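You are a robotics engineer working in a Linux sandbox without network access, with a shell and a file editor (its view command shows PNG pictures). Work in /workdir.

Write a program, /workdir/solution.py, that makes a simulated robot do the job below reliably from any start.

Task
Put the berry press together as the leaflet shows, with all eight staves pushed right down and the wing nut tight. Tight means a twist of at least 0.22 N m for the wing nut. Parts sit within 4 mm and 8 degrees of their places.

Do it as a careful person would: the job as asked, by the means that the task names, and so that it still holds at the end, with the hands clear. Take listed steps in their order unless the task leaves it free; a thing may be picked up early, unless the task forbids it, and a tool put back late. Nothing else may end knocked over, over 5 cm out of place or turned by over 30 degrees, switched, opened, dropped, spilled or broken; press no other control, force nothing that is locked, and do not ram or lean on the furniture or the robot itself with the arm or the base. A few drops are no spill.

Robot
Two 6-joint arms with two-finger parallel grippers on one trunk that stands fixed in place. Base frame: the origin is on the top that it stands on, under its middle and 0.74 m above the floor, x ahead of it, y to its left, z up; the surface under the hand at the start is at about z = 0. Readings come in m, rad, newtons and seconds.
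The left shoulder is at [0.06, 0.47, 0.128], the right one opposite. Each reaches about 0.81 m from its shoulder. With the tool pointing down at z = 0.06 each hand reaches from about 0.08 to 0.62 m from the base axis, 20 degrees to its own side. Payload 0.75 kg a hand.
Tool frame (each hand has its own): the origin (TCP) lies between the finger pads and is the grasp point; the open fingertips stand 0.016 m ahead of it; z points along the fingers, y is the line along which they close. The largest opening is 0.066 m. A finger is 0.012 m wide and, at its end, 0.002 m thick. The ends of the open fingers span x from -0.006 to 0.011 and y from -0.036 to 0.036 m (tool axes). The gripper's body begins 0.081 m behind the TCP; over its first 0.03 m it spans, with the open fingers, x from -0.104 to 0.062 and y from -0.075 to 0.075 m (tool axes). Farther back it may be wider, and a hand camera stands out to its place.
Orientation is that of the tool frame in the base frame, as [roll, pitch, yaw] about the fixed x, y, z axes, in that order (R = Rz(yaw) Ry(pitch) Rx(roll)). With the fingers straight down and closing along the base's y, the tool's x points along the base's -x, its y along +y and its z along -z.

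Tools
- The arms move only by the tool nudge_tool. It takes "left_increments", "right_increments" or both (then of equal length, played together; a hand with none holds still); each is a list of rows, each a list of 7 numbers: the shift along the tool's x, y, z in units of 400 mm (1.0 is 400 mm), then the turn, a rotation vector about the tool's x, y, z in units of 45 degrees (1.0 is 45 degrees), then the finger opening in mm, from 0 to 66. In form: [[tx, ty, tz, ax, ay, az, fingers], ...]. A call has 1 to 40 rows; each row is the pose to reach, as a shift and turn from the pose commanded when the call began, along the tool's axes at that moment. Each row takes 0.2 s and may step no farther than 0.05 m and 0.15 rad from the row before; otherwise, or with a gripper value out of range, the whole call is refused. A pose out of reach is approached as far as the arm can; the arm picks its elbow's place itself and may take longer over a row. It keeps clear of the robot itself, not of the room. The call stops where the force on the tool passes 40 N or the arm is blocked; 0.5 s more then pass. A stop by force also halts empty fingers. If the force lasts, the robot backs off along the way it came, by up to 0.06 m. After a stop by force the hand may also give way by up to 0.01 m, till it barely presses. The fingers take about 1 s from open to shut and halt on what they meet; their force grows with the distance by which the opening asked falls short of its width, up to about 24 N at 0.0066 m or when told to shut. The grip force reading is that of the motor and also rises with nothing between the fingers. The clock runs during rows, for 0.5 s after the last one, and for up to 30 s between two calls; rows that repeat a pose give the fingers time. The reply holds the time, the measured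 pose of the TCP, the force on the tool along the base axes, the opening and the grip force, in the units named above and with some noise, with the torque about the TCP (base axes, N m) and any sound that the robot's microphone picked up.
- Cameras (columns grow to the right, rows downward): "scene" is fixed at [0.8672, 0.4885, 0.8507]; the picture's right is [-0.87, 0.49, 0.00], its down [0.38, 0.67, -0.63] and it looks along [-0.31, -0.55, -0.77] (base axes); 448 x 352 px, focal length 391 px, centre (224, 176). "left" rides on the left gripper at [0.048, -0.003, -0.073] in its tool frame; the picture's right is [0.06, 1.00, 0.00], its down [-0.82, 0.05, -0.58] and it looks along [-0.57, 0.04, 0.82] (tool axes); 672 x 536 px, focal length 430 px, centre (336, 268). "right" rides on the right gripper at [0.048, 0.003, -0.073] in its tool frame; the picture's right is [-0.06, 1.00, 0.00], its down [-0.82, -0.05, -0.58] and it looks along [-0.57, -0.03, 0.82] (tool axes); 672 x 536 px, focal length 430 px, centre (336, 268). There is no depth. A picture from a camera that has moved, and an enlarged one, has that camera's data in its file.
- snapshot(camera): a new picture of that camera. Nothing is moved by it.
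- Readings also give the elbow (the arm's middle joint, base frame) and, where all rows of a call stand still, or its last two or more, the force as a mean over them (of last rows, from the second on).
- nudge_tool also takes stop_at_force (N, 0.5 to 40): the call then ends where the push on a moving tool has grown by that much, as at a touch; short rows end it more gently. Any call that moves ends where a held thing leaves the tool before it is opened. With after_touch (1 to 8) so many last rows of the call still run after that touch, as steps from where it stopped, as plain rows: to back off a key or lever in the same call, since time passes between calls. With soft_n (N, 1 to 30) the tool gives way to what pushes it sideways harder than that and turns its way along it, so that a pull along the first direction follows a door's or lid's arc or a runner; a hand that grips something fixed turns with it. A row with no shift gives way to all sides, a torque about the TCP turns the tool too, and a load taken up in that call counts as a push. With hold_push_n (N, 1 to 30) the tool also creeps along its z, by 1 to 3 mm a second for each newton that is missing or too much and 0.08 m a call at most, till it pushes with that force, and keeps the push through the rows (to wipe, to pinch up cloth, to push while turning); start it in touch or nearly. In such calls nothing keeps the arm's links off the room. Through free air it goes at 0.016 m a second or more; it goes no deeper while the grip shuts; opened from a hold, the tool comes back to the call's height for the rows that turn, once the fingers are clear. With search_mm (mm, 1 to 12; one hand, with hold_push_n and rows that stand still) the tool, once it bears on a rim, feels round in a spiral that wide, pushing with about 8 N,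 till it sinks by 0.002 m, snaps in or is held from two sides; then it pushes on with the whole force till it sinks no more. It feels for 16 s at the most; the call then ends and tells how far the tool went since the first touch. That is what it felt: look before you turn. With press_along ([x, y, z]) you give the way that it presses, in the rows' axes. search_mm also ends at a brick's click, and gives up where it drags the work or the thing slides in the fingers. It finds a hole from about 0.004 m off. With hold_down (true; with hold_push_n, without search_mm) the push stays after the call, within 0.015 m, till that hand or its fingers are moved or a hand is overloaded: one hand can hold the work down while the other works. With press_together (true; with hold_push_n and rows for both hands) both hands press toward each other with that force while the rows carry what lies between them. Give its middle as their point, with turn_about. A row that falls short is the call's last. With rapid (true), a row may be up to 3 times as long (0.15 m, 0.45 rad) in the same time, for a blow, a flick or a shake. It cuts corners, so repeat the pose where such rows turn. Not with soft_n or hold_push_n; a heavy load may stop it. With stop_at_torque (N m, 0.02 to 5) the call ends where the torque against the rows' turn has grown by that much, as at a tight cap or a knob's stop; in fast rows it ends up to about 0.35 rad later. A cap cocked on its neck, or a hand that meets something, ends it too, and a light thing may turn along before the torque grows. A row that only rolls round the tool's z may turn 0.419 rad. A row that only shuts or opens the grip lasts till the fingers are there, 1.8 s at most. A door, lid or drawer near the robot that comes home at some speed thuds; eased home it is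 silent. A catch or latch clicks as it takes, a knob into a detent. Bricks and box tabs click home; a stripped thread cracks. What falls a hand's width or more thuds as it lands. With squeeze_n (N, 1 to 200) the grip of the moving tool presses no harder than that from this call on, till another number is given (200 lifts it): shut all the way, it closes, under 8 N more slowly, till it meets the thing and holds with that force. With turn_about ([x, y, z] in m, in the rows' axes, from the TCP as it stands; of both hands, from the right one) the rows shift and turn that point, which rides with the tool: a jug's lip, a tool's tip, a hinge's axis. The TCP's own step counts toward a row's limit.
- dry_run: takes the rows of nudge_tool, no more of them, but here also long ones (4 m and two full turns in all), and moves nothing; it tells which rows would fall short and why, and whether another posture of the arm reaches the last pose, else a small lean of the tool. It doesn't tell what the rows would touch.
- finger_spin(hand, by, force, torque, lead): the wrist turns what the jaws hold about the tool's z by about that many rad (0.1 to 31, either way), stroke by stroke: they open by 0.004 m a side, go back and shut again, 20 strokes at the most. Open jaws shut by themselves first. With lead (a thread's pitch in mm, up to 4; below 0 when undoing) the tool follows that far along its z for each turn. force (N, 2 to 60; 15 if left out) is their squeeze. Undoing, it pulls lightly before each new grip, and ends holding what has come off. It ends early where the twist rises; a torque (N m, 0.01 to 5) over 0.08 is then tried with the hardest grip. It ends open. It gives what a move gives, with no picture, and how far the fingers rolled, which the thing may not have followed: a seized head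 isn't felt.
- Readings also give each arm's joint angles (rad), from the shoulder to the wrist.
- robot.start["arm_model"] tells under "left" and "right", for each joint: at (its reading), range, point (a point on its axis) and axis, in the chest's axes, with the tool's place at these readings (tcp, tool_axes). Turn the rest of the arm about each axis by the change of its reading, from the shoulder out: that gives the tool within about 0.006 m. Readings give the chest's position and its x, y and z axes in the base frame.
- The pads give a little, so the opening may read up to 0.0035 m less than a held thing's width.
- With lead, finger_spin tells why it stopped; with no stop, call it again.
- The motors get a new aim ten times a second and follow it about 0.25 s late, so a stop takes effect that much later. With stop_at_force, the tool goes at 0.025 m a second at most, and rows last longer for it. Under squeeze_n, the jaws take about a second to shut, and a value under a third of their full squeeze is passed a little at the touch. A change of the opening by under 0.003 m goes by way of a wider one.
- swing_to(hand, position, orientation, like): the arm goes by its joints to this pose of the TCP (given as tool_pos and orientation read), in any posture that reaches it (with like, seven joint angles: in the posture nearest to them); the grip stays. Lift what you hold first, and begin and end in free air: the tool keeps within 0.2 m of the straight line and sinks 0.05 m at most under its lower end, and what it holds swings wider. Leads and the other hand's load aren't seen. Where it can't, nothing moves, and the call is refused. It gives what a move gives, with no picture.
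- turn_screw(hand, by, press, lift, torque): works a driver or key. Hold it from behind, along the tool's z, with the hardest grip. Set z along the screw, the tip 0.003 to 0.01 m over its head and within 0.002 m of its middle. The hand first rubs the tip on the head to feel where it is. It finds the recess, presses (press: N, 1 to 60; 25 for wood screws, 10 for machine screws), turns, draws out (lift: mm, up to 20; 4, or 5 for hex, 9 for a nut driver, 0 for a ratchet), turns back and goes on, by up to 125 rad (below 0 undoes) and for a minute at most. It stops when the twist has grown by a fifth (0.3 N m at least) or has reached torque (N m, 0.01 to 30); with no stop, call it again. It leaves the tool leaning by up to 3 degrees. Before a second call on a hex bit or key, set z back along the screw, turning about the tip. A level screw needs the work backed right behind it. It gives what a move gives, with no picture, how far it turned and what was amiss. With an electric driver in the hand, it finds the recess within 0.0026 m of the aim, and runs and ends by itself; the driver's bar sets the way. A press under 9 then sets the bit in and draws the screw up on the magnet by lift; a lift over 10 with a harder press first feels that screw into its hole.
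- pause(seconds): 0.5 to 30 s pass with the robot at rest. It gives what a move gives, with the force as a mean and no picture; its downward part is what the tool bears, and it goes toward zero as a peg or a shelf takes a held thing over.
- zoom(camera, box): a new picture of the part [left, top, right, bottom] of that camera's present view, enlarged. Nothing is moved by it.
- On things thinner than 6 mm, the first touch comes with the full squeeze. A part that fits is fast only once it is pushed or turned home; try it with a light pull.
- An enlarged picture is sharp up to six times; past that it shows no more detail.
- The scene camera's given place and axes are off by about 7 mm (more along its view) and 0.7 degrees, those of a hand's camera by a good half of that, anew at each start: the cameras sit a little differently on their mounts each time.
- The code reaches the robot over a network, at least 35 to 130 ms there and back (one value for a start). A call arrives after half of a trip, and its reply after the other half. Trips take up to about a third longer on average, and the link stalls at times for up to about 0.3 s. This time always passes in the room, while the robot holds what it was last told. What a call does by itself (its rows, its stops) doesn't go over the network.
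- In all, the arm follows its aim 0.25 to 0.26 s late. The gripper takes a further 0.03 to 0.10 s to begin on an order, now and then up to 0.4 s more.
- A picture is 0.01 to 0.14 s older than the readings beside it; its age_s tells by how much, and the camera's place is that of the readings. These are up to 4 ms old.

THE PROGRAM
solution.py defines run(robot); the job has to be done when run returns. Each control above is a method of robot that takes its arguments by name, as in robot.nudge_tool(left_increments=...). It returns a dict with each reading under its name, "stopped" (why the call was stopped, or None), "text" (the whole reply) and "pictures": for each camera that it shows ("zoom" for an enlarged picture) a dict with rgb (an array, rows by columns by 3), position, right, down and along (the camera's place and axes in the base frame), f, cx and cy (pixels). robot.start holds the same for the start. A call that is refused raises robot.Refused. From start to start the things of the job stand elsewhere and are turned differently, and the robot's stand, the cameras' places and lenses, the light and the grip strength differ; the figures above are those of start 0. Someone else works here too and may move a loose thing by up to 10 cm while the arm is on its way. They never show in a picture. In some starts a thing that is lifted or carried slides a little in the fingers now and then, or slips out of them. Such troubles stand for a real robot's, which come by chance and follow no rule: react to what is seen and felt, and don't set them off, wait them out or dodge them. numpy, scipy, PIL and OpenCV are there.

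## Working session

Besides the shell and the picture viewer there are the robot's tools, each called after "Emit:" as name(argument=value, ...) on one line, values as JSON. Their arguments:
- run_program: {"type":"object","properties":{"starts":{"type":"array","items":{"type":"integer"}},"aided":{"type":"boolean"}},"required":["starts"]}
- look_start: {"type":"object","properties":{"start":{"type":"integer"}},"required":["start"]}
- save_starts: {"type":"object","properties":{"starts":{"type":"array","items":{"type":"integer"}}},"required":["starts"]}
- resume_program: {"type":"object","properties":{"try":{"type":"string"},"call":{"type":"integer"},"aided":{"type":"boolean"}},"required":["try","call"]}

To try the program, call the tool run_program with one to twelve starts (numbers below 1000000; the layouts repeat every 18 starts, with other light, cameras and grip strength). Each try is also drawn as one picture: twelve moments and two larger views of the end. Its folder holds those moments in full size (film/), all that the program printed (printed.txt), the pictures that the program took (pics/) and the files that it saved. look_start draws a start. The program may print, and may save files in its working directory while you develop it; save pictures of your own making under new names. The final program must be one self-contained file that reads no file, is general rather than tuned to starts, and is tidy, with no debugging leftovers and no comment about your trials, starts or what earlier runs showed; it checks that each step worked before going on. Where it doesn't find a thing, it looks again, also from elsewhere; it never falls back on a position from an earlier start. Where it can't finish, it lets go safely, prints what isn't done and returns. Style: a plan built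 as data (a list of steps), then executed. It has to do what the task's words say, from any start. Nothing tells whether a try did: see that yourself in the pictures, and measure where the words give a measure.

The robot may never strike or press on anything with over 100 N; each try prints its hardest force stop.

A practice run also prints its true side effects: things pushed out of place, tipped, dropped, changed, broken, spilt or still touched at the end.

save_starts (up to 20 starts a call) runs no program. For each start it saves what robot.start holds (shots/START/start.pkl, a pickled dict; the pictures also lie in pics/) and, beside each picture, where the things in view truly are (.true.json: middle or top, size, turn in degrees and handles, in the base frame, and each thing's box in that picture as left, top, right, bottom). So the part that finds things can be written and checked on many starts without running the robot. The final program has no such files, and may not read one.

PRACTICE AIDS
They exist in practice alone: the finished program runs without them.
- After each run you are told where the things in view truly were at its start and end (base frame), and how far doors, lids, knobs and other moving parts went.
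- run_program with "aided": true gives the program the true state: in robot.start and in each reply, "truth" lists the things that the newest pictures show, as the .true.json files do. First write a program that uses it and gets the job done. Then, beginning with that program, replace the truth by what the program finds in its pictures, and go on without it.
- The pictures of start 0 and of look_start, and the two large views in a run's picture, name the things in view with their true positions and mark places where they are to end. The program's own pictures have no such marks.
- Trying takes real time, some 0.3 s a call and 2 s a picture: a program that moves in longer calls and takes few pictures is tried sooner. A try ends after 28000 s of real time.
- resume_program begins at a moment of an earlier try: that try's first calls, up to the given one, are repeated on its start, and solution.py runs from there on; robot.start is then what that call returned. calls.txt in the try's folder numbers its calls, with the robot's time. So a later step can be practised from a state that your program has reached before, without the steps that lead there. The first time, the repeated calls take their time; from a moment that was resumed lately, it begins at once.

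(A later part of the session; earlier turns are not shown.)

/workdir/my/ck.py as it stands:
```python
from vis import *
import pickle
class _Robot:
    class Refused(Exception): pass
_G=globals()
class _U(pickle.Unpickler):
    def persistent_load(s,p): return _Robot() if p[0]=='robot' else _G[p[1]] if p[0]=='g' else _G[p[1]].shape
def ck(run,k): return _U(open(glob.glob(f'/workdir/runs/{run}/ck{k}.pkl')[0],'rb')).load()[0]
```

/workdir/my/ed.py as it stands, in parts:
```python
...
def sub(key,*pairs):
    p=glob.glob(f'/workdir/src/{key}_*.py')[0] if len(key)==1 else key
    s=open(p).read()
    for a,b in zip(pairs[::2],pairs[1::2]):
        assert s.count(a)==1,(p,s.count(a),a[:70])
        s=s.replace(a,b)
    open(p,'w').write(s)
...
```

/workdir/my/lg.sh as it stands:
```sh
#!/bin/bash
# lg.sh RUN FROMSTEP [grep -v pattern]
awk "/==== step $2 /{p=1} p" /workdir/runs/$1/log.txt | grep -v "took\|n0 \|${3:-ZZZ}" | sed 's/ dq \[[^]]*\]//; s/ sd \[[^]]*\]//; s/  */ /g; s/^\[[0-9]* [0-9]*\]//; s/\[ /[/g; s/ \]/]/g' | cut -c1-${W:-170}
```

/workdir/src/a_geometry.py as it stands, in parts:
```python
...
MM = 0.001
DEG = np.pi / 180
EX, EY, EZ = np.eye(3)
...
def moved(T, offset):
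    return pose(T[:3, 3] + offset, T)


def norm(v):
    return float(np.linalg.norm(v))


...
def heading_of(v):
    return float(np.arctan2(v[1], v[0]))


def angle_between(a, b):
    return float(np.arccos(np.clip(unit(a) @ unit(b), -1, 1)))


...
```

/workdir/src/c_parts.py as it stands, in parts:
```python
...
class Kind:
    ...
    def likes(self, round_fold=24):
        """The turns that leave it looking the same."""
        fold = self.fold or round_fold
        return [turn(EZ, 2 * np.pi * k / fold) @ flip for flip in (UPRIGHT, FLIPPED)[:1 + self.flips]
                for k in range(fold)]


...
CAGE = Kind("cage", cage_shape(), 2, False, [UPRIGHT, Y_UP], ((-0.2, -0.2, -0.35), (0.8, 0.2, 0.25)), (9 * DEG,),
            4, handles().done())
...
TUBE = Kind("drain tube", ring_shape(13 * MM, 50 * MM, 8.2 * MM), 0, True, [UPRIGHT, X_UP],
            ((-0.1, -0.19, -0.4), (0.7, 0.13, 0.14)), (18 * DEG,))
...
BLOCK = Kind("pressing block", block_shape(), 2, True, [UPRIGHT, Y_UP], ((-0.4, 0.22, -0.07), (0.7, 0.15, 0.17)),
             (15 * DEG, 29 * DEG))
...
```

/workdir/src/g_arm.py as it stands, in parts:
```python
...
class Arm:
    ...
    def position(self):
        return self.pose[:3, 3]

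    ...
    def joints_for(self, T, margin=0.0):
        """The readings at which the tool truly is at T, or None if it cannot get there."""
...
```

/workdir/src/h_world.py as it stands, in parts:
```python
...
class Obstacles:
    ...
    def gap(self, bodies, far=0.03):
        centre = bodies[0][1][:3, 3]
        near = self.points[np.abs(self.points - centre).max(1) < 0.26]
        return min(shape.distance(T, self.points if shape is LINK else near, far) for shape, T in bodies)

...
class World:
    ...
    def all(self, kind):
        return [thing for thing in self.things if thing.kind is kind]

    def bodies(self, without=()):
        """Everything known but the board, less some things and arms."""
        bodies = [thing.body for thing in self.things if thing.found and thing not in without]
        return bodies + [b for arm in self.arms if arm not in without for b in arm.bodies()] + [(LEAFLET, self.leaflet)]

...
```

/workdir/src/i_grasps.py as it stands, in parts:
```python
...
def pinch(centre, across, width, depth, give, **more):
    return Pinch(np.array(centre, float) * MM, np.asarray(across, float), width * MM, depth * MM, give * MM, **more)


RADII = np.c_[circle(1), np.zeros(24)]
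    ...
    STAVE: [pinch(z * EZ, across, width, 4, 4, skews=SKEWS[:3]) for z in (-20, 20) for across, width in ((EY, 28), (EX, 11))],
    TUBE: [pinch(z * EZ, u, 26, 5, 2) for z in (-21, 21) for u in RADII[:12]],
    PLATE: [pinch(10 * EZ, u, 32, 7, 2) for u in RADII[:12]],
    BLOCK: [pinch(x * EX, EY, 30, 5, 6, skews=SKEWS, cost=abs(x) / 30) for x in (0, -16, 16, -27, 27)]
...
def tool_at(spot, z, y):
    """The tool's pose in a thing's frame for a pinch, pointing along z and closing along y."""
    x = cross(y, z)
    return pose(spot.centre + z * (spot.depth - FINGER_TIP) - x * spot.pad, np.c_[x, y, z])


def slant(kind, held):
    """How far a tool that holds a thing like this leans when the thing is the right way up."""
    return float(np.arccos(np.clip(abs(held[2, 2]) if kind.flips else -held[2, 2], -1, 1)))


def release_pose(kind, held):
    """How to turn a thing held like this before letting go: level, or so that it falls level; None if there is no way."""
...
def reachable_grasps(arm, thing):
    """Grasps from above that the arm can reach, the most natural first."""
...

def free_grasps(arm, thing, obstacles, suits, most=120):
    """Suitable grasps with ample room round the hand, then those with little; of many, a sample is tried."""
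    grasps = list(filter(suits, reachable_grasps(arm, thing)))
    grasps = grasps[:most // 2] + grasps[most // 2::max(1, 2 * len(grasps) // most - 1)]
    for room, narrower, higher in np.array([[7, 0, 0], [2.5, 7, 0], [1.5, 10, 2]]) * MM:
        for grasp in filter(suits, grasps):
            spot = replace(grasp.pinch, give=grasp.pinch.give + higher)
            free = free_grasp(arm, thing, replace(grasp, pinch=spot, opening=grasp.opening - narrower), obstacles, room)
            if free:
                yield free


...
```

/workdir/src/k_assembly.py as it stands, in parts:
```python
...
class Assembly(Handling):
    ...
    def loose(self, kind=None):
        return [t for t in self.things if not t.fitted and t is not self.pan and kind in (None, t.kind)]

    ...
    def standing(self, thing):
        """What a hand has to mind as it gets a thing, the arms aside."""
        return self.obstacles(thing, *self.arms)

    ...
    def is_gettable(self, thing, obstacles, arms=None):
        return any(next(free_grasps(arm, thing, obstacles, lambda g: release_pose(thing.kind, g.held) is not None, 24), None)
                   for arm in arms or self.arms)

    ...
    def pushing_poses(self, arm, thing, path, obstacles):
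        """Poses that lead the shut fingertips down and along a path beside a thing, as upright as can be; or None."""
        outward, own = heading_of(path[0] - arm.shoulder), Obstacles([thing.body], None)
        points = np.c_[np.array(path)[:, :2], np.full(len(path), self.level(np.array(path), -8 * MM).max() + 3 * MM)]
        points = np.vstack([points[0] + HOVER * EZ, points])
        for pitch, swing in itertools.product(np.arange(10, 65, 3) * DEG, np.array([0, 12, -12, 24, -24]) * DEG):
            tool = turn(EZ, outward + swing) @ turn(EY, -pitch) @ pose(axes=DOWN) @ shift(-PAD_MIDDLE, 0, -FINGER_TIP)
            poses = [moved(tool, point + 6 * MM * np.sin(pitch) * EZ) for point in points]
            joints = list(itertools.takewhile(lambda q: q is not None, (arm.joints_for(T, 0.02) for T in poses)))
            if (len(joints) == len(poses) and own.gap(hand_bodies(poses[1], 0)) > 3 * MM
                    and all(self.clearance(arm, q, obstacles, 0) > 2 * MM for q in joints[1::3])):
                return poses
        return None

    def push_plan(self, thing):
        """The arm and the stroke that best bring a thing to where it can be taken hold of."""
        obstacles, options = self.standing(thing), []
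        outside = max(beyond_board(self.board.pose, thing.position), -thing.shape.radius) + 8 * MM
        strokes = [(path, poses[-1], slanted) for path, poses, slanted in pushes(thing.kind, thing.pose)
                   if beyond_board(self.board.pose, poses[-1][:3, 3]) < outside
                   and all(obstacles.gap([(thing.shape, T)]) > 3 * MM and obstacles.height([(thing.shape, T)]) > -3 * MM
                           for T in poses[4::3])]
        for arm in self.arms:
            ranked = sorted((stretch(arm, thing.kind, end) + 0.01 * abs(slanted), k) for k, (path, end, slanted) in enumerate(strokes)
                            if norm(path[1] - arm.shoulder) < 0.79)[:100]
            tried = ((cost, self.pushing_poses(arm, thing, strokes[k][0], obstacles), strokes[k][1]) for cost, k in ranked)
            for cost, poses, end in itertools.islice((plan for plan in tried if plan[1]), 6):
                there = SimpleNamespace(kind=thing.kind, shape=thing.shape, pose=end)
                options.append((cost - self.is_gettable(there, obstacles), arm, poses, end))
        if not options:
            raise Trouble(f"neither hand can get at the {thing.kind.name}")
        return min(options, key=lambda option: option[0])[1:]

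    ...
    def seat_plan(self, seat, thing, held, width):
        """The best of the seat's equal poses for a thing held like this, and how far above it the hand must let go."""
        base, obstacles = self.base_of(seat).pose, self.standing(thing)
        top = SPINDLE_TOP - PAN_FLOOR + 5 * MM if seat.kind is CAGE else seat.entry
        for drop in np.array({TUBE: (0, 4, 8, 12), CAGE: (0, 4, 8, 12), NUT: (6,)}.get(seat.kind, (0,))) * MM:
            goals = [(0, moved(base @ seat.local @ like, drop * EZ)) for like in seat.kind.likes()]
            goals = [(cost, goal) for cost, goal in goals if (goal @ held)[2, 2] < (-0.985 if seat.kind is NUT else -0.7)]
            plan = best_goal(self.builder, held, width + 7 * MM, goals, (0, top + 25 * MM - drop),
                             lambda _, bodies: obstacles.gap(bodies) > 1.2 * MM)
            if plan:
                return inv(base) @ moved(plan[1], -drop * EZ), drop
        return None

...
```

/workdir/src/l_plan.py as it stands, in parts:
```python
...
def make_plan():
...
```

View /workdir/runs/021_start42/film.png

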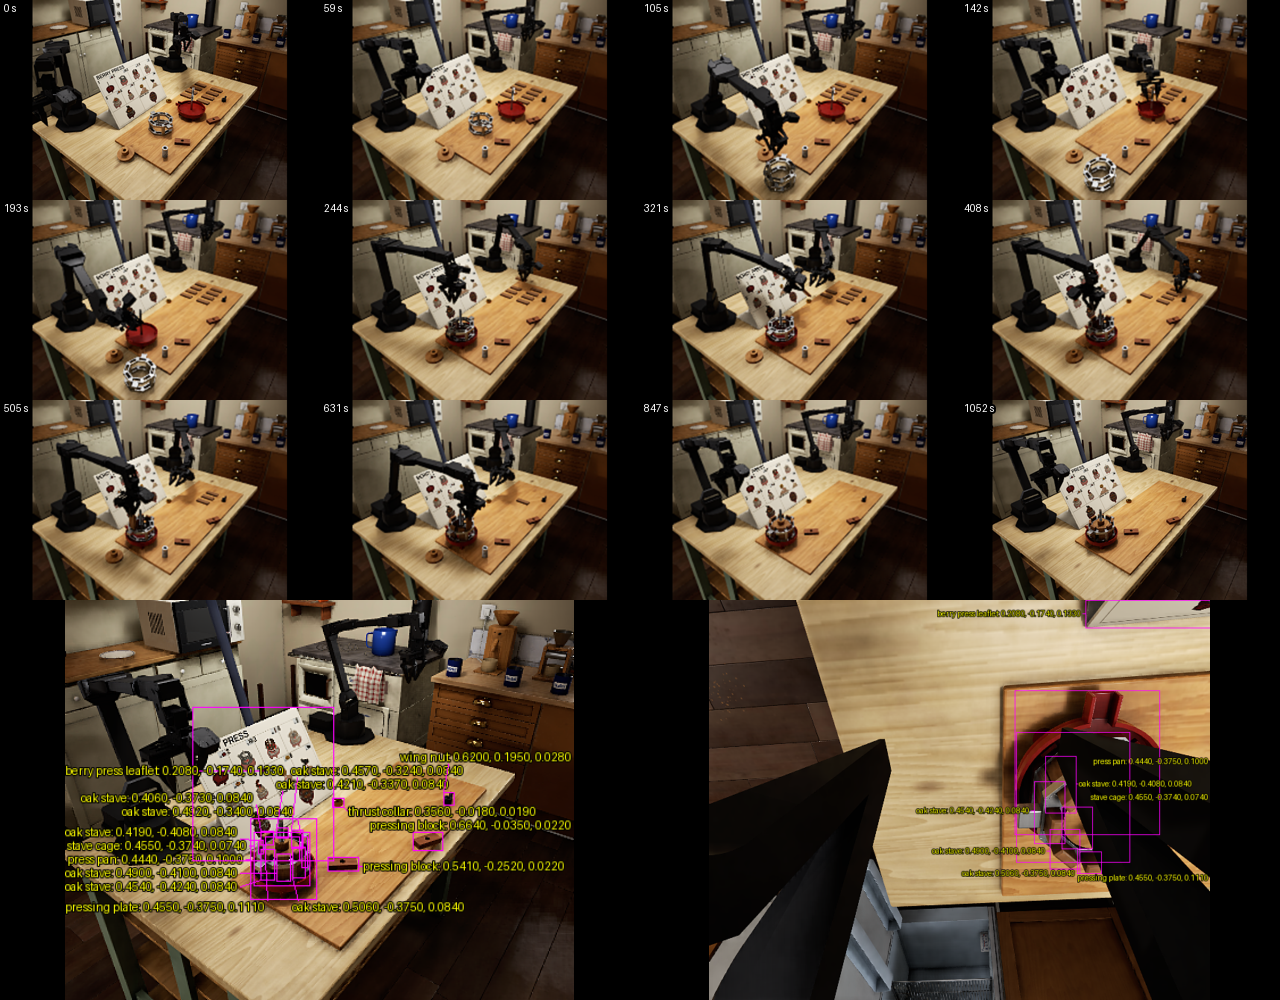

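```bash
cd /workdir; cat src/g_*.py | sed -n 1,140p; grep -n "LEAFLET" src/*.py
```

```text
# ---------------------------------------------------------------- the arms

UPPER_ARM, FOREARM, HAND = np.hypot(0.06, 0.3), 0.3, 0.1997
ELBOW_BEND = np.arctan2(0.06, 0.3)
JOINT_LOW = np.array([-2.9, -1.7, ELBOW_BEND + 0.18, -2.9, 0.2, -2.98])
JOINT_HIGH = np.array([2.9, 1.21, 2.9, 2.9, 2.12, 2.98])
SLIDING_LAG = np.array([3, 10, 8, 3, 4, 3]) * 1e-3
ROLL_STIFFNESS = 7.3
WOBBLE = spread_of(0.5 * MM, 0.15 * DEG)
WIDE_OPEN = 66 * MM
DOWN = np.diag([-1.0, 1.0, -1.0])


def linkage(shoulder, q):
    """The poses of the upper arm, the forearm and the tool, and the tool's Jacobian."""
    side = np.sign(shoulder[1])
    base = rot(-side * q[0] * EZ)
    upper = pose(shoulder, base @ rot((q[1] + ELBOW_BEND) * EY))
    fore = pose(shoulder + UPPER_ARM * upper[:3, 2], base @ rot((q[1] + q[2]) * EY))
    rolled = fore[:3, :3] @ rot(-side * q[3] * EZ)
    axes = rolled @ rot(q[4] * EY) @ rot(-side * q[5] * EZ)
    wrist = fore[:3, 3] + FOREARM * fore[:3, 2]
    tool = pose(wrist + HAND * axes[:, 2], axes)
    hinges = np.array([-side * EZ, base[:, 1], base[:, 1], -side * fore[:3, 2], rolled[:, 1], -side * axes[:, 2]])
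    levers = tool[:3, 3] - [shoulder, shoulder, fore[:3, 3], wrist, wrist, wrist]
    return upper, fore, tool, np.vstack([np.cross(hinges, levers).T, hinges.T])


def solve_joints(shoulder, T):
    """The joint angles, elbow up and wrist bent down, that put the tool at T; None if it is too far."""
    side = np.sign(shoulder[1])
    wrist = T[:3, 3] - HAND * T[:3, 2] - shoulder
    cosine = (wrist @ wrist - UPPER_ARM ** 2 - FOREARM ** 2) / (2 * UPPER_ARM * FOREARM)
    if abs(cosine) > 1:
        return None
    bend, heading = np.arccos(cosine), heading_of(wrist)
    lean = np.arctan2(norm(wrist[:2]), wrist[2]) - np.arctan2(FOREARM * np.sin(bend), UPPER_ARM + FOREARM * cosine)
    rest = rot(-(lean + bend) * EY) @ rot(-heading * EZ) @ T[:3, :3]
    return np.array([-side * heading, lean - ELBOW_BEND, bend + ELBOW_BEND, -side * np.arctan2(rest[1, 2], rest[0, 2]),
                     np.arccos(np.clip(rest[2, 2], -1, 1)), -side * np.arctan2(rest[2, 1], -rest[2, 0])])


def burden(q):
    """How much of its own weight the arm bears at the shoulder and at the elbow, each up to 1."""
    return np.array([(np.sin(q[1] + ELBOW_BEND) + np.sin(q[1] + q[2])) / 2, np.sin(q[1] + q[2])])


def hand_bodies(T, opening):
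    return [(FINGERS[side], T @ shift(y=side * opening / 2)) for side in (-1, 1)] + [(PALM, T)]


class Arm:
    """An arm with soft, sticky joints whose true pose is somewhat off its readings.

    Its errors in the belief: six joint offsets, a shift of its base, two sags, and a wobble that fades as it moves.
    """

    def __init__(self, robot, belief, name):
        self.robot, self.belief, self.name = robot, belief, name
        self.side = 1 if name == "left" else -1
        self.shoulder = np.array([0.06, 0.47 * self.side, 0.128])
        lasting = np.r_[np.array([1.3, 1.1, 1.3, 3, 2.6, 4]) * DEG, [3 * MM] * 3, [0.5 * DEG] * 2]
        self.errors, self.span = np.zeros(17), belief.add(self, np.diag(np.r_[lasting ** 2, np.diag(WOBBLE)]))
        self.q = np.delete(robot.start[f"{name}_joint angles"], 2)
        self.read(robot.start)
        self.goal, self.command, self.in_step = self.q.copy(), self.q.copy(), False
        self.way, self.trim = np.ones(6, int), np.zeros((2, 6))
        self.opening, self.held, self.hold, self.fingers_seen = min(self.width, WIDE_OPEN), None, None, False
        self.mount = inv(self.as_read(self.q)) @ View.of(robot.start["pictures"][name]).camera
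        self.camera = Frame(belief, self, self.mount, spread_of(np.array([4.2, 4.2, 6.5]) * MM, 0.45 * DEG, self.mount))

    # ---- where it is

    def correct(self, change):
        self.errors += change

    def offsets(self, q):
        return self.errors[:6] + np.r_[0, self.errors[9:11] * burden(q), 0, 0, 0]

    def as_read(self, q):
        return linkage(self.shoulder, q)[2]

    def pose_at(self, q):
        return nudged(moved(self.as_read(q + self.offsets(q)), self.errors[6:9]), self.errors[11:])

    @property
    def pose(self):
        return self.pose_at(self.q)

    @property
    def position(self):
        return self.pose[:3, 3]

    def rates(self):
        jacobian = linkage(self.shoulder, self.q + self.offsets(self.q))[3]
        rates = self.belief.blank()
        rates[:, self.span] = np.c_[jacobian, np.eye(6, 3), jacobian[:, 1:3] * burden(self.q), np.eye(6)]
        return rates

    def joints_for(self, T, margin=0.0):
        """The readings at which the tool truly is at T, or None if it cannot get there."""
        q = solve_joints(self.shoulder, moved(nudged(T, -self.errors[11:]), -self.errors[6:9]))
        if q is None:
            return None
        q = q - self.offsets(q)
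        q[5] = wrap(q[5])
        return q if np.all((q > JOINT_LOW + margin) & (q < JOINT_HIGH - margin / 4)) else None

    def must_reach(self, T):
        q = self.joints_for(T)
        if q is None:
            raise Trouble(f"the {self.name} arm cannot reach {T[:3, 3].round(3)}")
        return q

    def raised(self, q, height):
        """Joint angles with the tool so much higher, drawn in as far as that takes."""
        T = self.pose_at(q)
        for inward in np.arange(0, 0.3, 0.01) if height else ():
            above = self.joints_for(moved(T, height * EZ + inward * unit((self.shoulder - T[:3, 3]) * [1, 1, 0])))
            if above is not None and abs(above[5] - q[5]) < 1:
                return above
        return np.clip(q + height * np.array([0, -2.2, 0, 0, 1.8, 0]), JOINT_LOW, JOINT_HIGH) if height else q

    def bodies(self, q=None, opening=None):
        q, opening = self.q if q is None else q, self.width if opening is None else opening
        upper, fore = linkage(self.shoulder, q + self.offsets(q))[:2]
        return hand_bodies(self.pose_at(q), opening) + [(LINK, upper), (LINK, fore)]

    def read(self, reply):
        self.width = reply[f"{self.name}_gripper_width"]
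        self.wrench = np.r_[reply[f"{self.name}_contact_force"], reply[f"{self.name}_wrist_torque"]]
        axes = Rotation.from_euler("xyz", reply[f"{self.name}_orientation"]).as_matrix()
        self.read_pose(pose(reply[f"{self.name}_tool_pos"], axes), np.delete(reply[f"{self.name}_joint angles"], 2))

    def read_pose(self, T, q):
        _, _, tool, jacobian = linkage(self.shoulder, q)
        weighted = jacobian.T * np.repeat([1, 0.05], 3)
        q = q + np.linalg.solve(weighted @ jacobian + 1e-3 * np.eye(6), weighted @ step_between(tool, T))
src/c_parts.py:168:PRESS, BOARD, LEAFLET, PALM, LINK = press_shape(), board_shape(), leaflet_shape(), palm_shape(), link_shape()
src/h_world.py:44:        return bodies + [b for arm in self.arms if arm not in without for b in arm.bodies()] + [(LEAFLET, self.leaflet)]
src/h_world.py:195:        self.leaflet = best(LEAFLET, guesses, spread_of(np.array([15, 30, 1]) * MM, np.array([0.3, 0.3, 6]) * DEG))
src/k_assembly.py:87:        options, leaflet = [], Obstacles([(LEAFLET, self.leaflet)], self.board.pose)
src/k_assembly.py:99:                later = Obstacles([(PRESS, shift(*self.site)), (LEAFLET, self.leaflet)], self.board.pose)
```

```bash
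cd /workdir; for r in runs/019* runs/020* runs/021*; do echo "$r: $(grep -h 'not where it was' $r/printed.txt | sort | uniq -c | tr '\n' ';' | cut -c1-200)"; done; cat my/mock.py
```

```text
runs/019_start21: 
runs/019_start22: 
runs/019_start23:       1 bring the pan within reach: the cage is not where it was;
runs/019_start26: 
runs/019_start29: 
runs/019_start42:       1 bring the pan within reach: the pan is not where it was;
runs/019_start46:       1 bring the pan within reach: the cage is not where it was;
runs/019_start48: 
runs/020_start42: 
runs/021_start25: 
runs/021_start26:       6 fit the drain tube: the drain tube is not where it was;
runs/021_start29:       1 bring the pan within reach: the pressing block is not where it was;
runs/021_start31:       1 fit the cage: the press is not where it was;
runs/021_start32: 
runs/021_start33: 
runs/021_start35: 
runs/021_start42:       1 fit the lower block: the pressing block is not where it was;
from vis import *
import traceback
cams=pickle.load(open('cams.pkl','rb'))
NAME={PAN:'press pan',CAGE:'stave cage',STAVE:'oak stave',TUBE:'drain tube',PLATE:'pressing plate',BLOCK:'pressing block',COLLAR:'thrust collar',NUT:'wing nut'}
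class Mock:
    class Refused(Exception): pass
    def __init__(s,d): s.start=d; s.calls=0; s.rows=0
def mcall(a,control,**k):
    a.robot.calls+=1; rows=k.get(a.name+'_increments',[]); a.robot.rows+=len(rows)
    a.q=a.goal.copy(); a.width=a.opening if a.opening>0 else (a.hold.width if a.held else a.expect)
    return dict(stopped=None)
Arm.call=mcall
Arm.snapshot=lambda a:None
World.look=lambda *a,**k:None
World.see=lambda *a,**k:True
Assembly.see_press=lambda *a,**k:True
def msearch(w,things):
    for t in things: t.found=True
Handling.search=msearch
_so=Handling.shut_on
def so(w,arm,thing,spot): arm.expect=spot.width; return _so(w,arm,thing,spot)
Handling.shut_on=so
Assembly.is_seated=lambda w,s:s.thing is not None
Assembly.start_thread=lambda *a:True
LOG=[]
_pick=Handling.pick
def pk(w,arm,thing,g):
    if thing.kind is not STAVE or g.cost>.3: LOG.append('%s:%s(t%.0f s%.0f)'%(arm.name[0].upper(),thing.kind.name.split()[-1],angle_between((thing.pose@g.tool)[:3,2],-EZ)/DEG,slant(thing.kind,g.held)/DEG))
    return _pick(w,arm,thing,g)
Handling.pick=pk
_pd=Handling.put_down
def pd(w,arm,goal): LOG.append('->%.2f,%.2f'%tuple(goal[:2,3])); return _pd(w,arm,goal)
Handling.put_down=pd
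_rk=Assembly.push
def rk(w,t):
    p=t.position; _rk(w,t); LOG.append('RAKE %s %s'%(t.kind.name,(t.position-p).round(2)))
Assembly.push=rk
_ho=Assembly.hand_over
def ho(w):
    t=w.helper.held; r=_ho(w)
    if t.kind is not STAVE: LOG.append('HAND %s %s s%.0f'%(r,t.position.round(2),slant(t.kind,inv(t.local))/DEG))
    return r
Assembly.hand_over=ho
def make(st):
    d=pickle.load(open(f'/workdir/shots/{st}/start.pkl','rb')); job=Assembly(Mock(d)); F=cams[st][1]; T=truths(st)
    job.find_board(); b=job.board.pose; board=pose([*apply(F,[.0557,-.2465,0])[:2],0],F)
    job.leaflet=board@inv(b)@job.leaflet; job.board.put(board,np.zeros((6,6)))
    
    det=pickle.load(open(f'/tmp/det{st}.pkl','rb'))
    for kind in KIT:
        for thing,t in zip(job.all(kind),T[NAME[kind]]):
            c=np.array(t['centre'])
            if kind is PAN: P=pan_pose(t)
            elif kind is STAVE: P=pose([*c[:2],.0195],board@X_UP)
            else:
                m=[m for m in det if m[1]==kind.name and norm(m[2][:3,3]-c)<.025]
                R=max(m,key=lambda m:m[0])[2] if m else np.eye(4) if kind is not PLATE else turn(EX,.26)
                P=pose(c-R[:3,:3]@kind.shape.middle,R)
            thing.put(P,spread_of(1*MM,2*DEG)); thing.found=thing.seen=True; job.ground(thing)
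    for a in job.arms: a.expect=.0118
    return job
def why(w,arm,goal):
    def gaps(q):
        B=arm.bodies(q,max(arm.width,arm.opening)); N=['f','f','palm','upper','fore']
        if arm.held: B.append((arm.held.shape,B[2][1]@arm.held.local)); N.append('held')
        O=[(t.kind.name.split()[-1],[t.body]) for t in w.things if t is not arm.held]+[('leaflet',[(LEAFLET,w.leaflet)])]+[('arm',a.bodies()) for a in w.arms if a is not arm]
        g=min((Obstacles(b,w.board.pose).gap([x]),n,m) for m,b in O for n,x in zip(N,B)); return '%.0f %s/%s at %s'%(g[0]*1e3,*g[1:],arm.pose_at(q)[:3,3].round(2)),g[0]
    print('  start',gaps(arm.q)[0],'goal',gaps(goal)[0],arm.q.round(1),goal.round(1))
    for h in (.1,.27):
        C=[arm.q,arm.raised(arm.q,h),arm.raised(goal,h),goal]
        print('  ',h,[min((gaps(q) for q in np.linspace(a,b,6)),key=lambda g:g[1])[0] for a,b in itertools.pairwise(C)])
_route=Handling.route
def rt(w,arm,goal):
    r=_route(w,arm,goal)
    if r is None: why(w,arm,goal)
    return r
Handling.route=rt
if __name__=='__main__':
  for st in map(int,sys.argv[1:]):
    LOG.clear(); t0=time.time(); job=make(st)
    try:
        for a in job.arms: job.rest(a)
        for step in make_plan()[1:]:
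            if 'tight' in step.name or 'hands' in step.name: continue
            for n in range(3):
                try:
                    step.do(job,*step.arguments)
                    if step.arguments or job.pan_is_near(): break
                    LOG.append('towed to %s'%job.pan.position.round(2))
                except Trouble as e:
                    if n==2: raise
                    LOG.append('[%s]'%e)
            if not step.arguments: job.pan_is_near(); LOG.append('SITE %s'%job.site[:2].round(2))
        LOG.append('OK')
    except Trouble as e: LOG.append('FAIL %s: %s %s'%(step.name,e,[f.name for f in traceback.extract_tb(e.__traceback__)][1:]))
    print(st,'%.0fs %d calls %d rows'%(time.time()-t0,job.robot.calls,job.robot.rows),' '.join(LOG),flush=True)
```

```bash
cd /workdir/my; cat ed.py; cat vis.py | head -20; python3 - <<'E'
from ed import *
sub('i','''def free_grasps(arm, thing, obstacles, suits, most=120):
    """Suitable grasps with ample room round the hand, then those with little; of many, a sample is tried."""
    grasps = list(filter(suits, reachable_grasps(arm, thing)))
    grasps = grasps[:most // 2] + grasps[most // 2::max(1, 2 * len(grasps) // most - 1)]
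    for room, narrower, higher in np.array([[7, 0, 0], [2.5, 7, 0], [1.5, 10, 2]]) * MM:
        for grasp in filter(suits, grasps):
''','''def free_grasps(arm, thing, obstacles, suits, most=120):
    """Suitable grasps with ample room round the hand, then those with little; of many, a sample is tried."""
    grasps = list(filter(suits, reachable_grasps(arm, thing)))
    grasps = grasps[:most // 2] + grasps[most // 2::max(1, 2 * len(grasps) // most - 1)]
    for room, narrower, higher in np.array([[7, 0, 0], [2.5, 7, 0], [1.5, 10, 2]]) * MM:
        for grasp in filter(suits, grasps):
''')
E
cat > t32.py <<'E'
from t25 import *
job=ck('021_start42','13x')
t=min(job.loose(BLOCK),key=lambda t:t.position[1]); a=job.builder
for most in (120,2000):
    t0=time.time(); G=list(free_grasps(a,t,job.standing(t),lambda g:True,most)); print(most,len(G),time.time()-t0)
    for g in G[:5]: print(g.pinch.centre,slant(BLOCK,g.held)/DEG,g.opening,g.cost)
t0=time.time()
try: print(job.push_plan(t))
except Trouble as e: print(e)
print(time.time()-t0)
E
OMP_NUM_THREADS=1 python3 t32.py; sed -n 150,168p ../src/c_parts.py
```

```text
import glob
def sub(key,*pairs):
    p=glob.glob(f'/workdir/src/{key}_*.py')[0] if len(key)==1 else key
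    s=open(p).read()
    for a,b in zip(pairs[::2],pairs[1::2]):
        assert s.count(a)==1,(p,s.count(a),a[:70])
        s=s.replace(a,b)
    open(p,'w').write(s)
def between(key,start,end,new):
    p=glob.glob(f'/workdir/src/{key}_*.py')[0] if len(key)==1 else key
    s=open(p).read(); assert s.count(start)==1,(s.count(start),start)
    i=s.index(start); j=s.index(end,i+len(start)) if end else len(s)
    open(p,'w').write(s[:i]+new+s[j:])
import glob,pickle,sys,numpy as np,cv2,time
np.set_printoptions(precision=4,suppress=True,linewidth=170)
for f in sorted(glob.glob('/workdir/src/*.py')): exec(compile(open(f).read(),f,'exec'))
sys.path.insert(0,'/workdir/my')
from mont import mont
def overlay(view,things,others=(),scale=2,col=(0,255,0),im=None,crop=True,pad=25):
    if im is None: im=cv2.resize(np.ascontiguousarray(view.rgb[...,::-1]),None,fx=scale,fy=scale,interpolation=cv2.INTER_CUBIC)
    allp=[]
    for k,(s,T) in enumerate(things):
        _,px,n,_=visible_edges(view,s,T,[*others,*things[:k],*things[k+1:]])
        for p in px: cv2.circle(im,tuple(np.round(((p+.5)*scale-.5)*16).astype(int).tolist()),14,col,-1,cv2.LINE_AA,4)
        allp.append(px)
    allp=np.vstack(allp)
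    if crop and len(allp):
        a=np.maximum((allp.min(0)-pad)*scale,0).astype(int);b=((allp.max(0)+pad)*scale).astype(int)
        im=im[a[1]:b[1],a[0]:b[0]]
    return im
def load(run,start=None): return pickle.load(open(glob.glob(f'/workdir/runs/{run:03d}_start{start if start is not None else chr(42)}/log.pkl')[0],'rb'))
def mosaic(st):
    d=pickle.load(open(f'/workdir/shots/{st}/start.pkl','rb')); b=View.of(d['pictures']['scene'])
120 0 3.2946834564208984
2000 5 13.505153179168701
[0.027 0.    0.   ] 22.500000000000004 0.04540900092030147 2.454860215636246
[0.027 0.    0.   ] 22.500000000000004 0.05242103356393187 3.0909015600469507
[0. 0. 0.] 15.000000000000018 0.04942103356393187 1.883584771498091
[0.027 0.    0.   ] 22.500000000000004 0.04240900092030147 2.454860215636246
[0.027 0.    0.   ] 22.500000000000004 0.04942103356393187 3.0909015600469507
neither hand can get at the pressing block
36.398382902145386
    return s.done()


def palm_shape():
    """The rail, the two cameras and the wrist, each somewhat larger than it is."""
    s = Shape(10 * MM)
    for outline, low, high in (((-36, 36, -78, 78), -116, -80), ((-108, -36, -27, 27), -145, -78),
                               ((36, 62, -17, 17), -111, -70), ((-45, 45, -40, 40), -225, -116)):
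        s.solid(rectangle(*outline) * MM, low * MM, high * MM)
    return s.done()


def link_shape():
    s = Shape(15 * MM)
    s.solid(octagon(42 * MM), -0.03, 0.33)
    return s.done()


PRESS, BOARD, LEAFLET, PALM, LINK = press_shape(), board_shape(), leaflet_shape(), palm_shape(), link_shape()
```

```bash
cd /workdir; grep -h "PUSH \(stave cage\|drain\)" runs/021*/log.txt | cut -c1-80; sed -n 1,30p src/c_parts.py; cat my/slips.py | head -30; cd my; python3 slips.py 2>&1 | tail -50
```

```text
[302 749] PUSH drain tube 0 True rise 12.8
[316 774] PUSH drain tube 0 True rise 13.2
[286 680] PUSH drain tube 0 True rise 11.1
[309 720] PUSH drain tube 0 True rise 12.6
[307 750] PUSH drain tube 0 True rise 11.6
[293 753] PUSH drain tube 0 True rise 12.1


# ---------------------------------------------------------------- the parts, the board and the hand

BOARD_TOP = 14 * MM
BOARD_SIZE = np.array([329, 819]) * MM
PAN_FLOOR, PAN_RADIUS, SPINDLE_TOP = 30 * MM, 77 * MM, 171 * MM
SLOT_RADIUS = 50.7 * MM
FINGER_TIP = 16 * MM
PAD_MIDDLE = 3 * MM


def spout():
    s = Shape(3 * MM)
    for x in (-12.4, 10.4):
        s.prism(rectangle(x, x + 2, -100, -77) * MM, 23 * MM, 41 * MM)
    s.prism(rectangle(-10.4, 10.4, -100, -77) * MM, 23 * MM, 27 * MM, uprights=False)
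    return s


def handles():
    s = Shape(2.5 * MM)
    for k in range(2):
        s.prism(rectangle(59.7, 82, -10.7, 10.7) * MM, 17.5 * MM, 30 * MM, turn(EZ, k * np.pi))
    return s


def pan_shape():
    s = spout()
    outer, inner, top, bottom = PAN_RADIUS, 73 * MM, 43 * MM, 24.5 * MM
import re,sys,glob,numpy as np
for d in sorted(glob.glob(f'/workdir/runs/{sys.argv[1]}*')):
    L=open(d+'/log.txt').read().split('\n'); ctx='';prev=None; n=0; step=''
    for l in L:
        if '==== step' in l: step=l.split('step')[1].split()[0]
        m=re.search(r'see#(\d+) (\w)>(\S+) ([\d.]+) n(\d+) (\[.*?\]) (\[.*?\])',l)
        if not m:
            w=l.split('] ',1)[-1].split()
            if w and w[0] in('line_up','is_seated','shut_on','hand_over','put_down','pick','let_go','inspect'): ctx=w[0]
            if 'took' not in l: prev=None
            continue
        cur=(int(m[1]),m[2],m[3],float(m[4]),m[6],m[7])
        if prev and prev[1:3]==cur[1:3] and '+' not in cur[2] and cur[2] not in('left','right'):
            n+=1
            if cur[3]>=best+.035 and cur[3]>.3: print(d[-7:],step,ctx,cur[0],cur[2],best,'->',cur[3],re.sub(' +',' ',cur[4]+cur[5]))
            best=max(best,cur[3])
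        else: best=cur[3]
        prev=cur
    print(d[-7:],'pairs',n)
Traceback (most recent call last):
  File "/workdir/my/slips.py", line 2, in <module>
    for d in sorted(glob.glob(f'/workdir/runs/{sys.argv[1]}*')):
                                               ~~~~~~~~^^^
IndexError: list index out of range
```

```bash
cd /workdir; grep -h "PUSH cage" runs/021*/log.txt | cut -c1-80; grep -h "slip\|left the" runs/0{18,19,20,21}*/printed.txt | sort | uniq -c;  W=140 my/lg.sh 021_start26 11 ZZZ | head -24; cd my; cat > t33.py <<'E'
from t25 import *
job=ck('021_start25',11)
seat=make_plan()[11].arguments[0]; t=job.loose(TUBE)[0]
for z,d in ((21,5),(17,5),(13,5),(10,5)):
  for drop in (0,4,8,12,16,20,24,28):
    spot=pinch(z*EZ,EY,26,d,2); held=tool_at(spot,-EZ,EY)
    base,obstacles=job.pan.pose,job.standing(t)
    goals=[(0,moved(base@seat.local@like,drop*MM*EZ)) for like in TUBE.likes()]
    goals=[(c,g) for c,g in goals if (g@held)[2,2]<-.7]
    gaps=[]
    for c,g in goals:
        q=job.builder.joints_for(g@held)
        if q is not None: B=job.builder.bodies(q,33*MM); gaps.append([obstacles.gap([b]) for b in B[:3]])
    gaps=np.array(gaps); k=gaps.min(1).argmax(); print(z,drop,(gaps[k]/MM).round(1))
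E
OMP_NUM_THREADS=1 python3 t33.py
```

```text
[94 263] PUSH cage 0 True rise 2.4
[83 222] PUSH cage 0 True rise 2.7
[89 234] PUSH cage 0 True rise 3.4
[72 190] PUSH cage 0 True rise 3.4
[69 173] PUSH cage 0 True rise 2.4
[71 205] PUSH cage 0 True rise 1.1
[76 227] PUSH cage 0 True rise 0.5
      2 bring the pan within reach: the cage slipped out of the fingers
      2 fit stave 1: the stave slipped out of the fingers
      1 fit stave 4: the stave slipped out of the fingers
      2 fit the drain tube: the drain tube slipped out of the fingers
      2 fit the wing nut: the right arm was stopped: stopped in row 3 (right hand): the held thing left the tool; the commanded pose is now the measured one
      2 fit the wing nut: the wing nut slipped out of the fingers
 ==== step 11 fit the drain tube
 is_seated drain tube
 search 
 search 
 l 20 rows at [310. 500. 278.] err [-0.1 -0.4 -0.3] 0.2° w45.9
 pick right drain tube 
 r 18 rows at [476. -371. 112.] err [-0.8 0.4 0.2] 0.4° w43.9
 see#270 r>cage+8 0.60 n78 [0.3 0.3 0.3] [0.1 -0.1 0.]
 see#271 r>block 0.86 n202 [0.1 -2. -0.2] [-0.2 -0.1 -0.3]
 see#272 r>tube 0.81 n170 [-0.6 0.4 0.8] [-0.2 0.8 -0.3]
 r 9 rows at [477. -370. 57.] err [0.2 1.1 0.3] 0.4° w43.9
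 shut_on right drain tube 
 PRINT fit the drain tube: the drain tube slipped out of the fingers
 recover
 nudge_tool {} | stopped in row 1 (right hand): the held thing left the tool; the commanded pose is now the measured one | ["left joints all
 SOUND ['heard: thud, thud']
 r 28 rows at [309. -498. 276.] err [-0.8 2.2 -1.8] 0.7° w12.1
 see#274 s>block 0.87 n117 [-0.5 -1.7 -2.] [0. -0.5 -0.3]
 see#275 s>block 0.84 n163 [-0.6 -1.8 -1.5] [-0.1 -0.2 0.3]
 see#276 s>collar 0.88 n163 [0.7 0.7 1.9] [-0.3 0.7 -0.1]
 see#277 s>nut 0.81 n198 [0.1 0. -0.1] [0.5 -0.2 -0.3]
 is_seated drain tube
 search 
 inspect right 
21 0 [ 6.8  6.  -4. ]
21 4 [ 7.9  7.5 -0. ]
21 8 [9.4 9.  4. ]
21 12 [10. 10.  8.]
21 16 [10.2 10.5 12. ]
21 20 [10.1 10.5 16. ]
21 24 [10.3 10.7 20. ]
21 28 [10.2 10.5 24. ]
17 0 [ 6.   4.5 -8. ]
17 4 [ 6.8  6.  -4. ]
17 8 [ 7.9  7.5 -0. ]
17 12 [9.3 9.  4. ]
17 16 [10. 10.  8.]
17 20 [10.2 10.5 12. ]
17 24 [10.1 10.5 16. ]
17 28 [10.3 10.7 20. ]
13 0 [  4.6   3.1 -12. ]
13 4 [ 6.   4.5 -8. ]
13 8 [ 6.8  6.  -4. ]
13 12 [ 7.9  7.5 -0. ]
13 16 [9.3 9.  4. ]
13 20 [10. 10.  8.]
13 24 [10.2 10.5 12. ]
13 28 [10.1 10.5 16. ]
10 0 [  3.5   2.  -15. ]
10 4 [  4.9   3.4 -11. ]
10 8 [ 6.2  4.9 -7. ]
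10 12 [ 7.   6.4 -3. ]
10 16 [8.2 7.9 1. ]
10 20 [9.7 9.4 5. ]
10 24 [10.   9.9  9. ]
10 28 [10.1 10.5 13. ]
```

```bash
cd /workdir/my; python3 - <<'E'
from ed import *
sub('i','''    TUBE: [pinch(z * EZ, u, 26, 5, 2) for z in (-21, 21) for u in RADII[:12]],
''','''    TUBE: [pinch(z * EZ, u, 26, 6, 3, cost=abs(z) / 20) for z in (-21, -14, 14, 21) for u in RADII[:12]],
''','''def free_grasps(arm, thing, obstacles, suits, most=120):
    """Suitable grasps with ample room round the hand, then those with little; of many, a sample is tried."""
    grasps = list(filter(suits, reachable_grasps(arm, thing)))
    grasps = grasps[:most // 2] + grasps[most // 2::max(1, 2 * len(grasps) // most - 1)]
    for room, narrower, higher in np.array([[7, 0, 0], [2.5, 7, 0], [1.5, 10, 2]]) * MM:
        for grasp in filter(suits, grasps):
            spot = replace(grasp.pinch, give=grasp.pinch.give + higher)
''','''def sample(ranked, most):
    """The first of a ranked list and some of the rest, about so many in all."""
    return ranked[:most // 2] + ranked[most // 2::max(1, 2 * len(ranked) // most - 1)]


def free_grasps(arm, thing, obstacles, suits, mosts=(120, 120, 900)):
    """Suitable grasps with ample room round the hand, then those with less; of each class so many are tried."""
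    grasps = list(filter(suits, reachable_grasps(arm, thing)))
    for most, (room, narrower, higher) in zip(mosts, np.array([[7, 0, 0], [2.5, 7, 0], [1.5, 10, 2]]) * MM):
        for grasp in filter(suits, sample(grasps, most)):
            spot = replace(grasp.pinch, give=grasp.pinch.give + higher)
''')
sub('k','''lambda g: release_pose(thing.kind, g.held) is not None, 24), None)''','''lambda g: release_pose(thing.kind, g.held) is not None, (24, 24, 48)), None)''',
'''np.array([0, 12, -12, 24, -24]) * DEG):''','''np.array([0, 12, -12, 24, -24, 45, -45, 70, -70]) * DEG):''',
'''                            if norm(path[1] - arm.shoulder) < 0.79)[:100]
            tried = ((cost, self.pushing_poses(arm, thing, strokes[k][0], obstacles), strokes[k][1]) for cost, k in ranked)
            for cost, poses, end in itertools.islice((plan for plan in tried if plan[1]), 6):
                there = SimpleNamespace(kind=thing.kind, shape=thing.shape, pose=end)
                options.append((cost - self.is_gettable(there, obstacles), arm, poses, end))
''','''                            if norm(path[1] - arm.shoulder) < 0.79)
            tried = ((cost, self.pushing_poses(arm, thing, strokes[k][0], obstacles), strokes[k][1]) for cost, k in sample(ranked, 120))
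            for cost, poses, end in itertools.islice((plan for plan in tried if plan[1]), 16):
                is_enough = self.is_gettable(SimpleNamespace(kind=thing.kind, shape=thing.shape, pose=end), obstacles)
                options.append((cost - is_enough, arm, poses, end))
                if is_enough:
                    break
''','''{TUBE: (0, 4, 8, 12), CAGE''','''{TUBE: (8, 12, 16, 20), CAGE''')
E
cat > t32.py <<'E'
from t25 import *
job=ck('021_start42','13x')
for t in job.loose(BLOCK):
  t0=time.time()
  try: a,P,end=job.push_plan(t); print(a.name,t.position,end[:3,3],angle_between(P[0][:3,2],-EZ)/DEG,heading_of(P[0][:3,2])/DEG, job.is_gettable(SimpleNamespace(kind=t.kind,shape=t.shape,pose=end),job.standing(t)))
  except Trouble as e: print(e)
  print(time.time()-t0)
E
OMP_NUM_THREADS=1 python3 t32.py; grep -n "class Obstacles" -A42 ../src/*.py | cut -d- -f3- | cut -c1-170;  grep -n "def distance" -A16 ../src/b_*.py
```

```text
neither hand can get at the pressing block
123.51008915901184
left [ 0.6648 -0.0303  0.0219] [ 0.6581 -0.0515  0.0219] 51.99999999999999 -36.512190953705826 True
20.548736810684204
../src/h_world.py:9:class Obstacles:
    """Points on everything that a moving arm must keep off, and the board and table under them."""

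    def __init__(self, bodies, board):
        self.points = np.vstack([apply(T, shape.skin) for shape, T in bodies])
        self.board = board

    def gap(self, bodies, far=0.03):
        centre = bodies[0][1][:3, 3]
        near = self.points[np.abs(self.points - centre).max(1) < 0.26]
        return min(shape.distance(T, self.points if shape is LINK else near, far) for shape, T in bodies)

    def height(self, bodies):
        points = np.vstack([apply(T, shape.skin) for shape, T in bodies if shape is not LINK])
        points = points[points[:, 2] < points[:, 2].min() + BOARD_TOP]
        return min(points[:, 2].min(), np.maximum(beyond_board(self.board, points), points[:, 2] - BOARD_TOP).min())


class World:
    def __init__(self, robot):
        self.robot, self.belief = robot, Belief()
        self.arms = [Arm(robot, self.belief, name) for name in ("left", "right")]
        self.overview = View.of(robot.start["pictures"]["scene"])
        self.scene = Frame(self.belief, None, self.overview.camera,
                           spread_of(np.array([7, 7, 11]) * MM, 0.7 * DEG, self.overview.camera))
        self.board = Frame(self.belief, None, np.eye(4), np.zeros((6, 6)))
        self.leaflet = np.eye(4)
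        self.things = [Thing(self.belief, kind) for kind, number in KIT.items() for _ in range(number)]

    def all(self, kind):
        return [thing for thing in self.things if thing.kind is kind]

    def bodies(self, without=()):
        """Everything known but the board, less some things and arms."""
        bodies = [thing.body for thing in self.things if thing.found and thing not in without]
        return bodies + [b for arm in self.arms if arm not in without for b in arm.bodies()] + [(LEAFLET, self.leaflet)]

    def obstacles(self, *without):
        return Obstacles(self.bodies(without), self.board.pose)

    def level(self, points, inset=0.0):
        return BOARD_TOP * (beyond_board(self.board.pose, points) < -inset)

84:    def distance(self, T, points, far=0.05):
85-        """About how far the nearest of the points lies from the shape at T, up to far."""
86-        local = (points - T[:3, 3]) @ T[:3, :3]
87-        local = local[((local > self.low - far) & (local < self.high + far)).all(1)]
88-        if not len(local):
89-            return far
90-        heights = local @ self.planes[:, :3].T + self.planes[:, 3]
91-        return min(far, np.maximum.reduceat(heights, self.firsts, 1).min())
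92-
93-
94-def skin_of(corners, spacing=6 * MM):
95-    """Points on the edges and across the faces of the corners' convex hull."""
96-    pairs = {tuple(sorted(pair)) for face in ConvexHull(corners).simplices for pair in itertools.combinations(face, 2)}
97-    return np.vstack([np.linspace(corners[a], corners[b], 2 + int(norm(corners[a] - corners[b]) / spacing))
98-                      for a, b in pairs])
99-
100-
```

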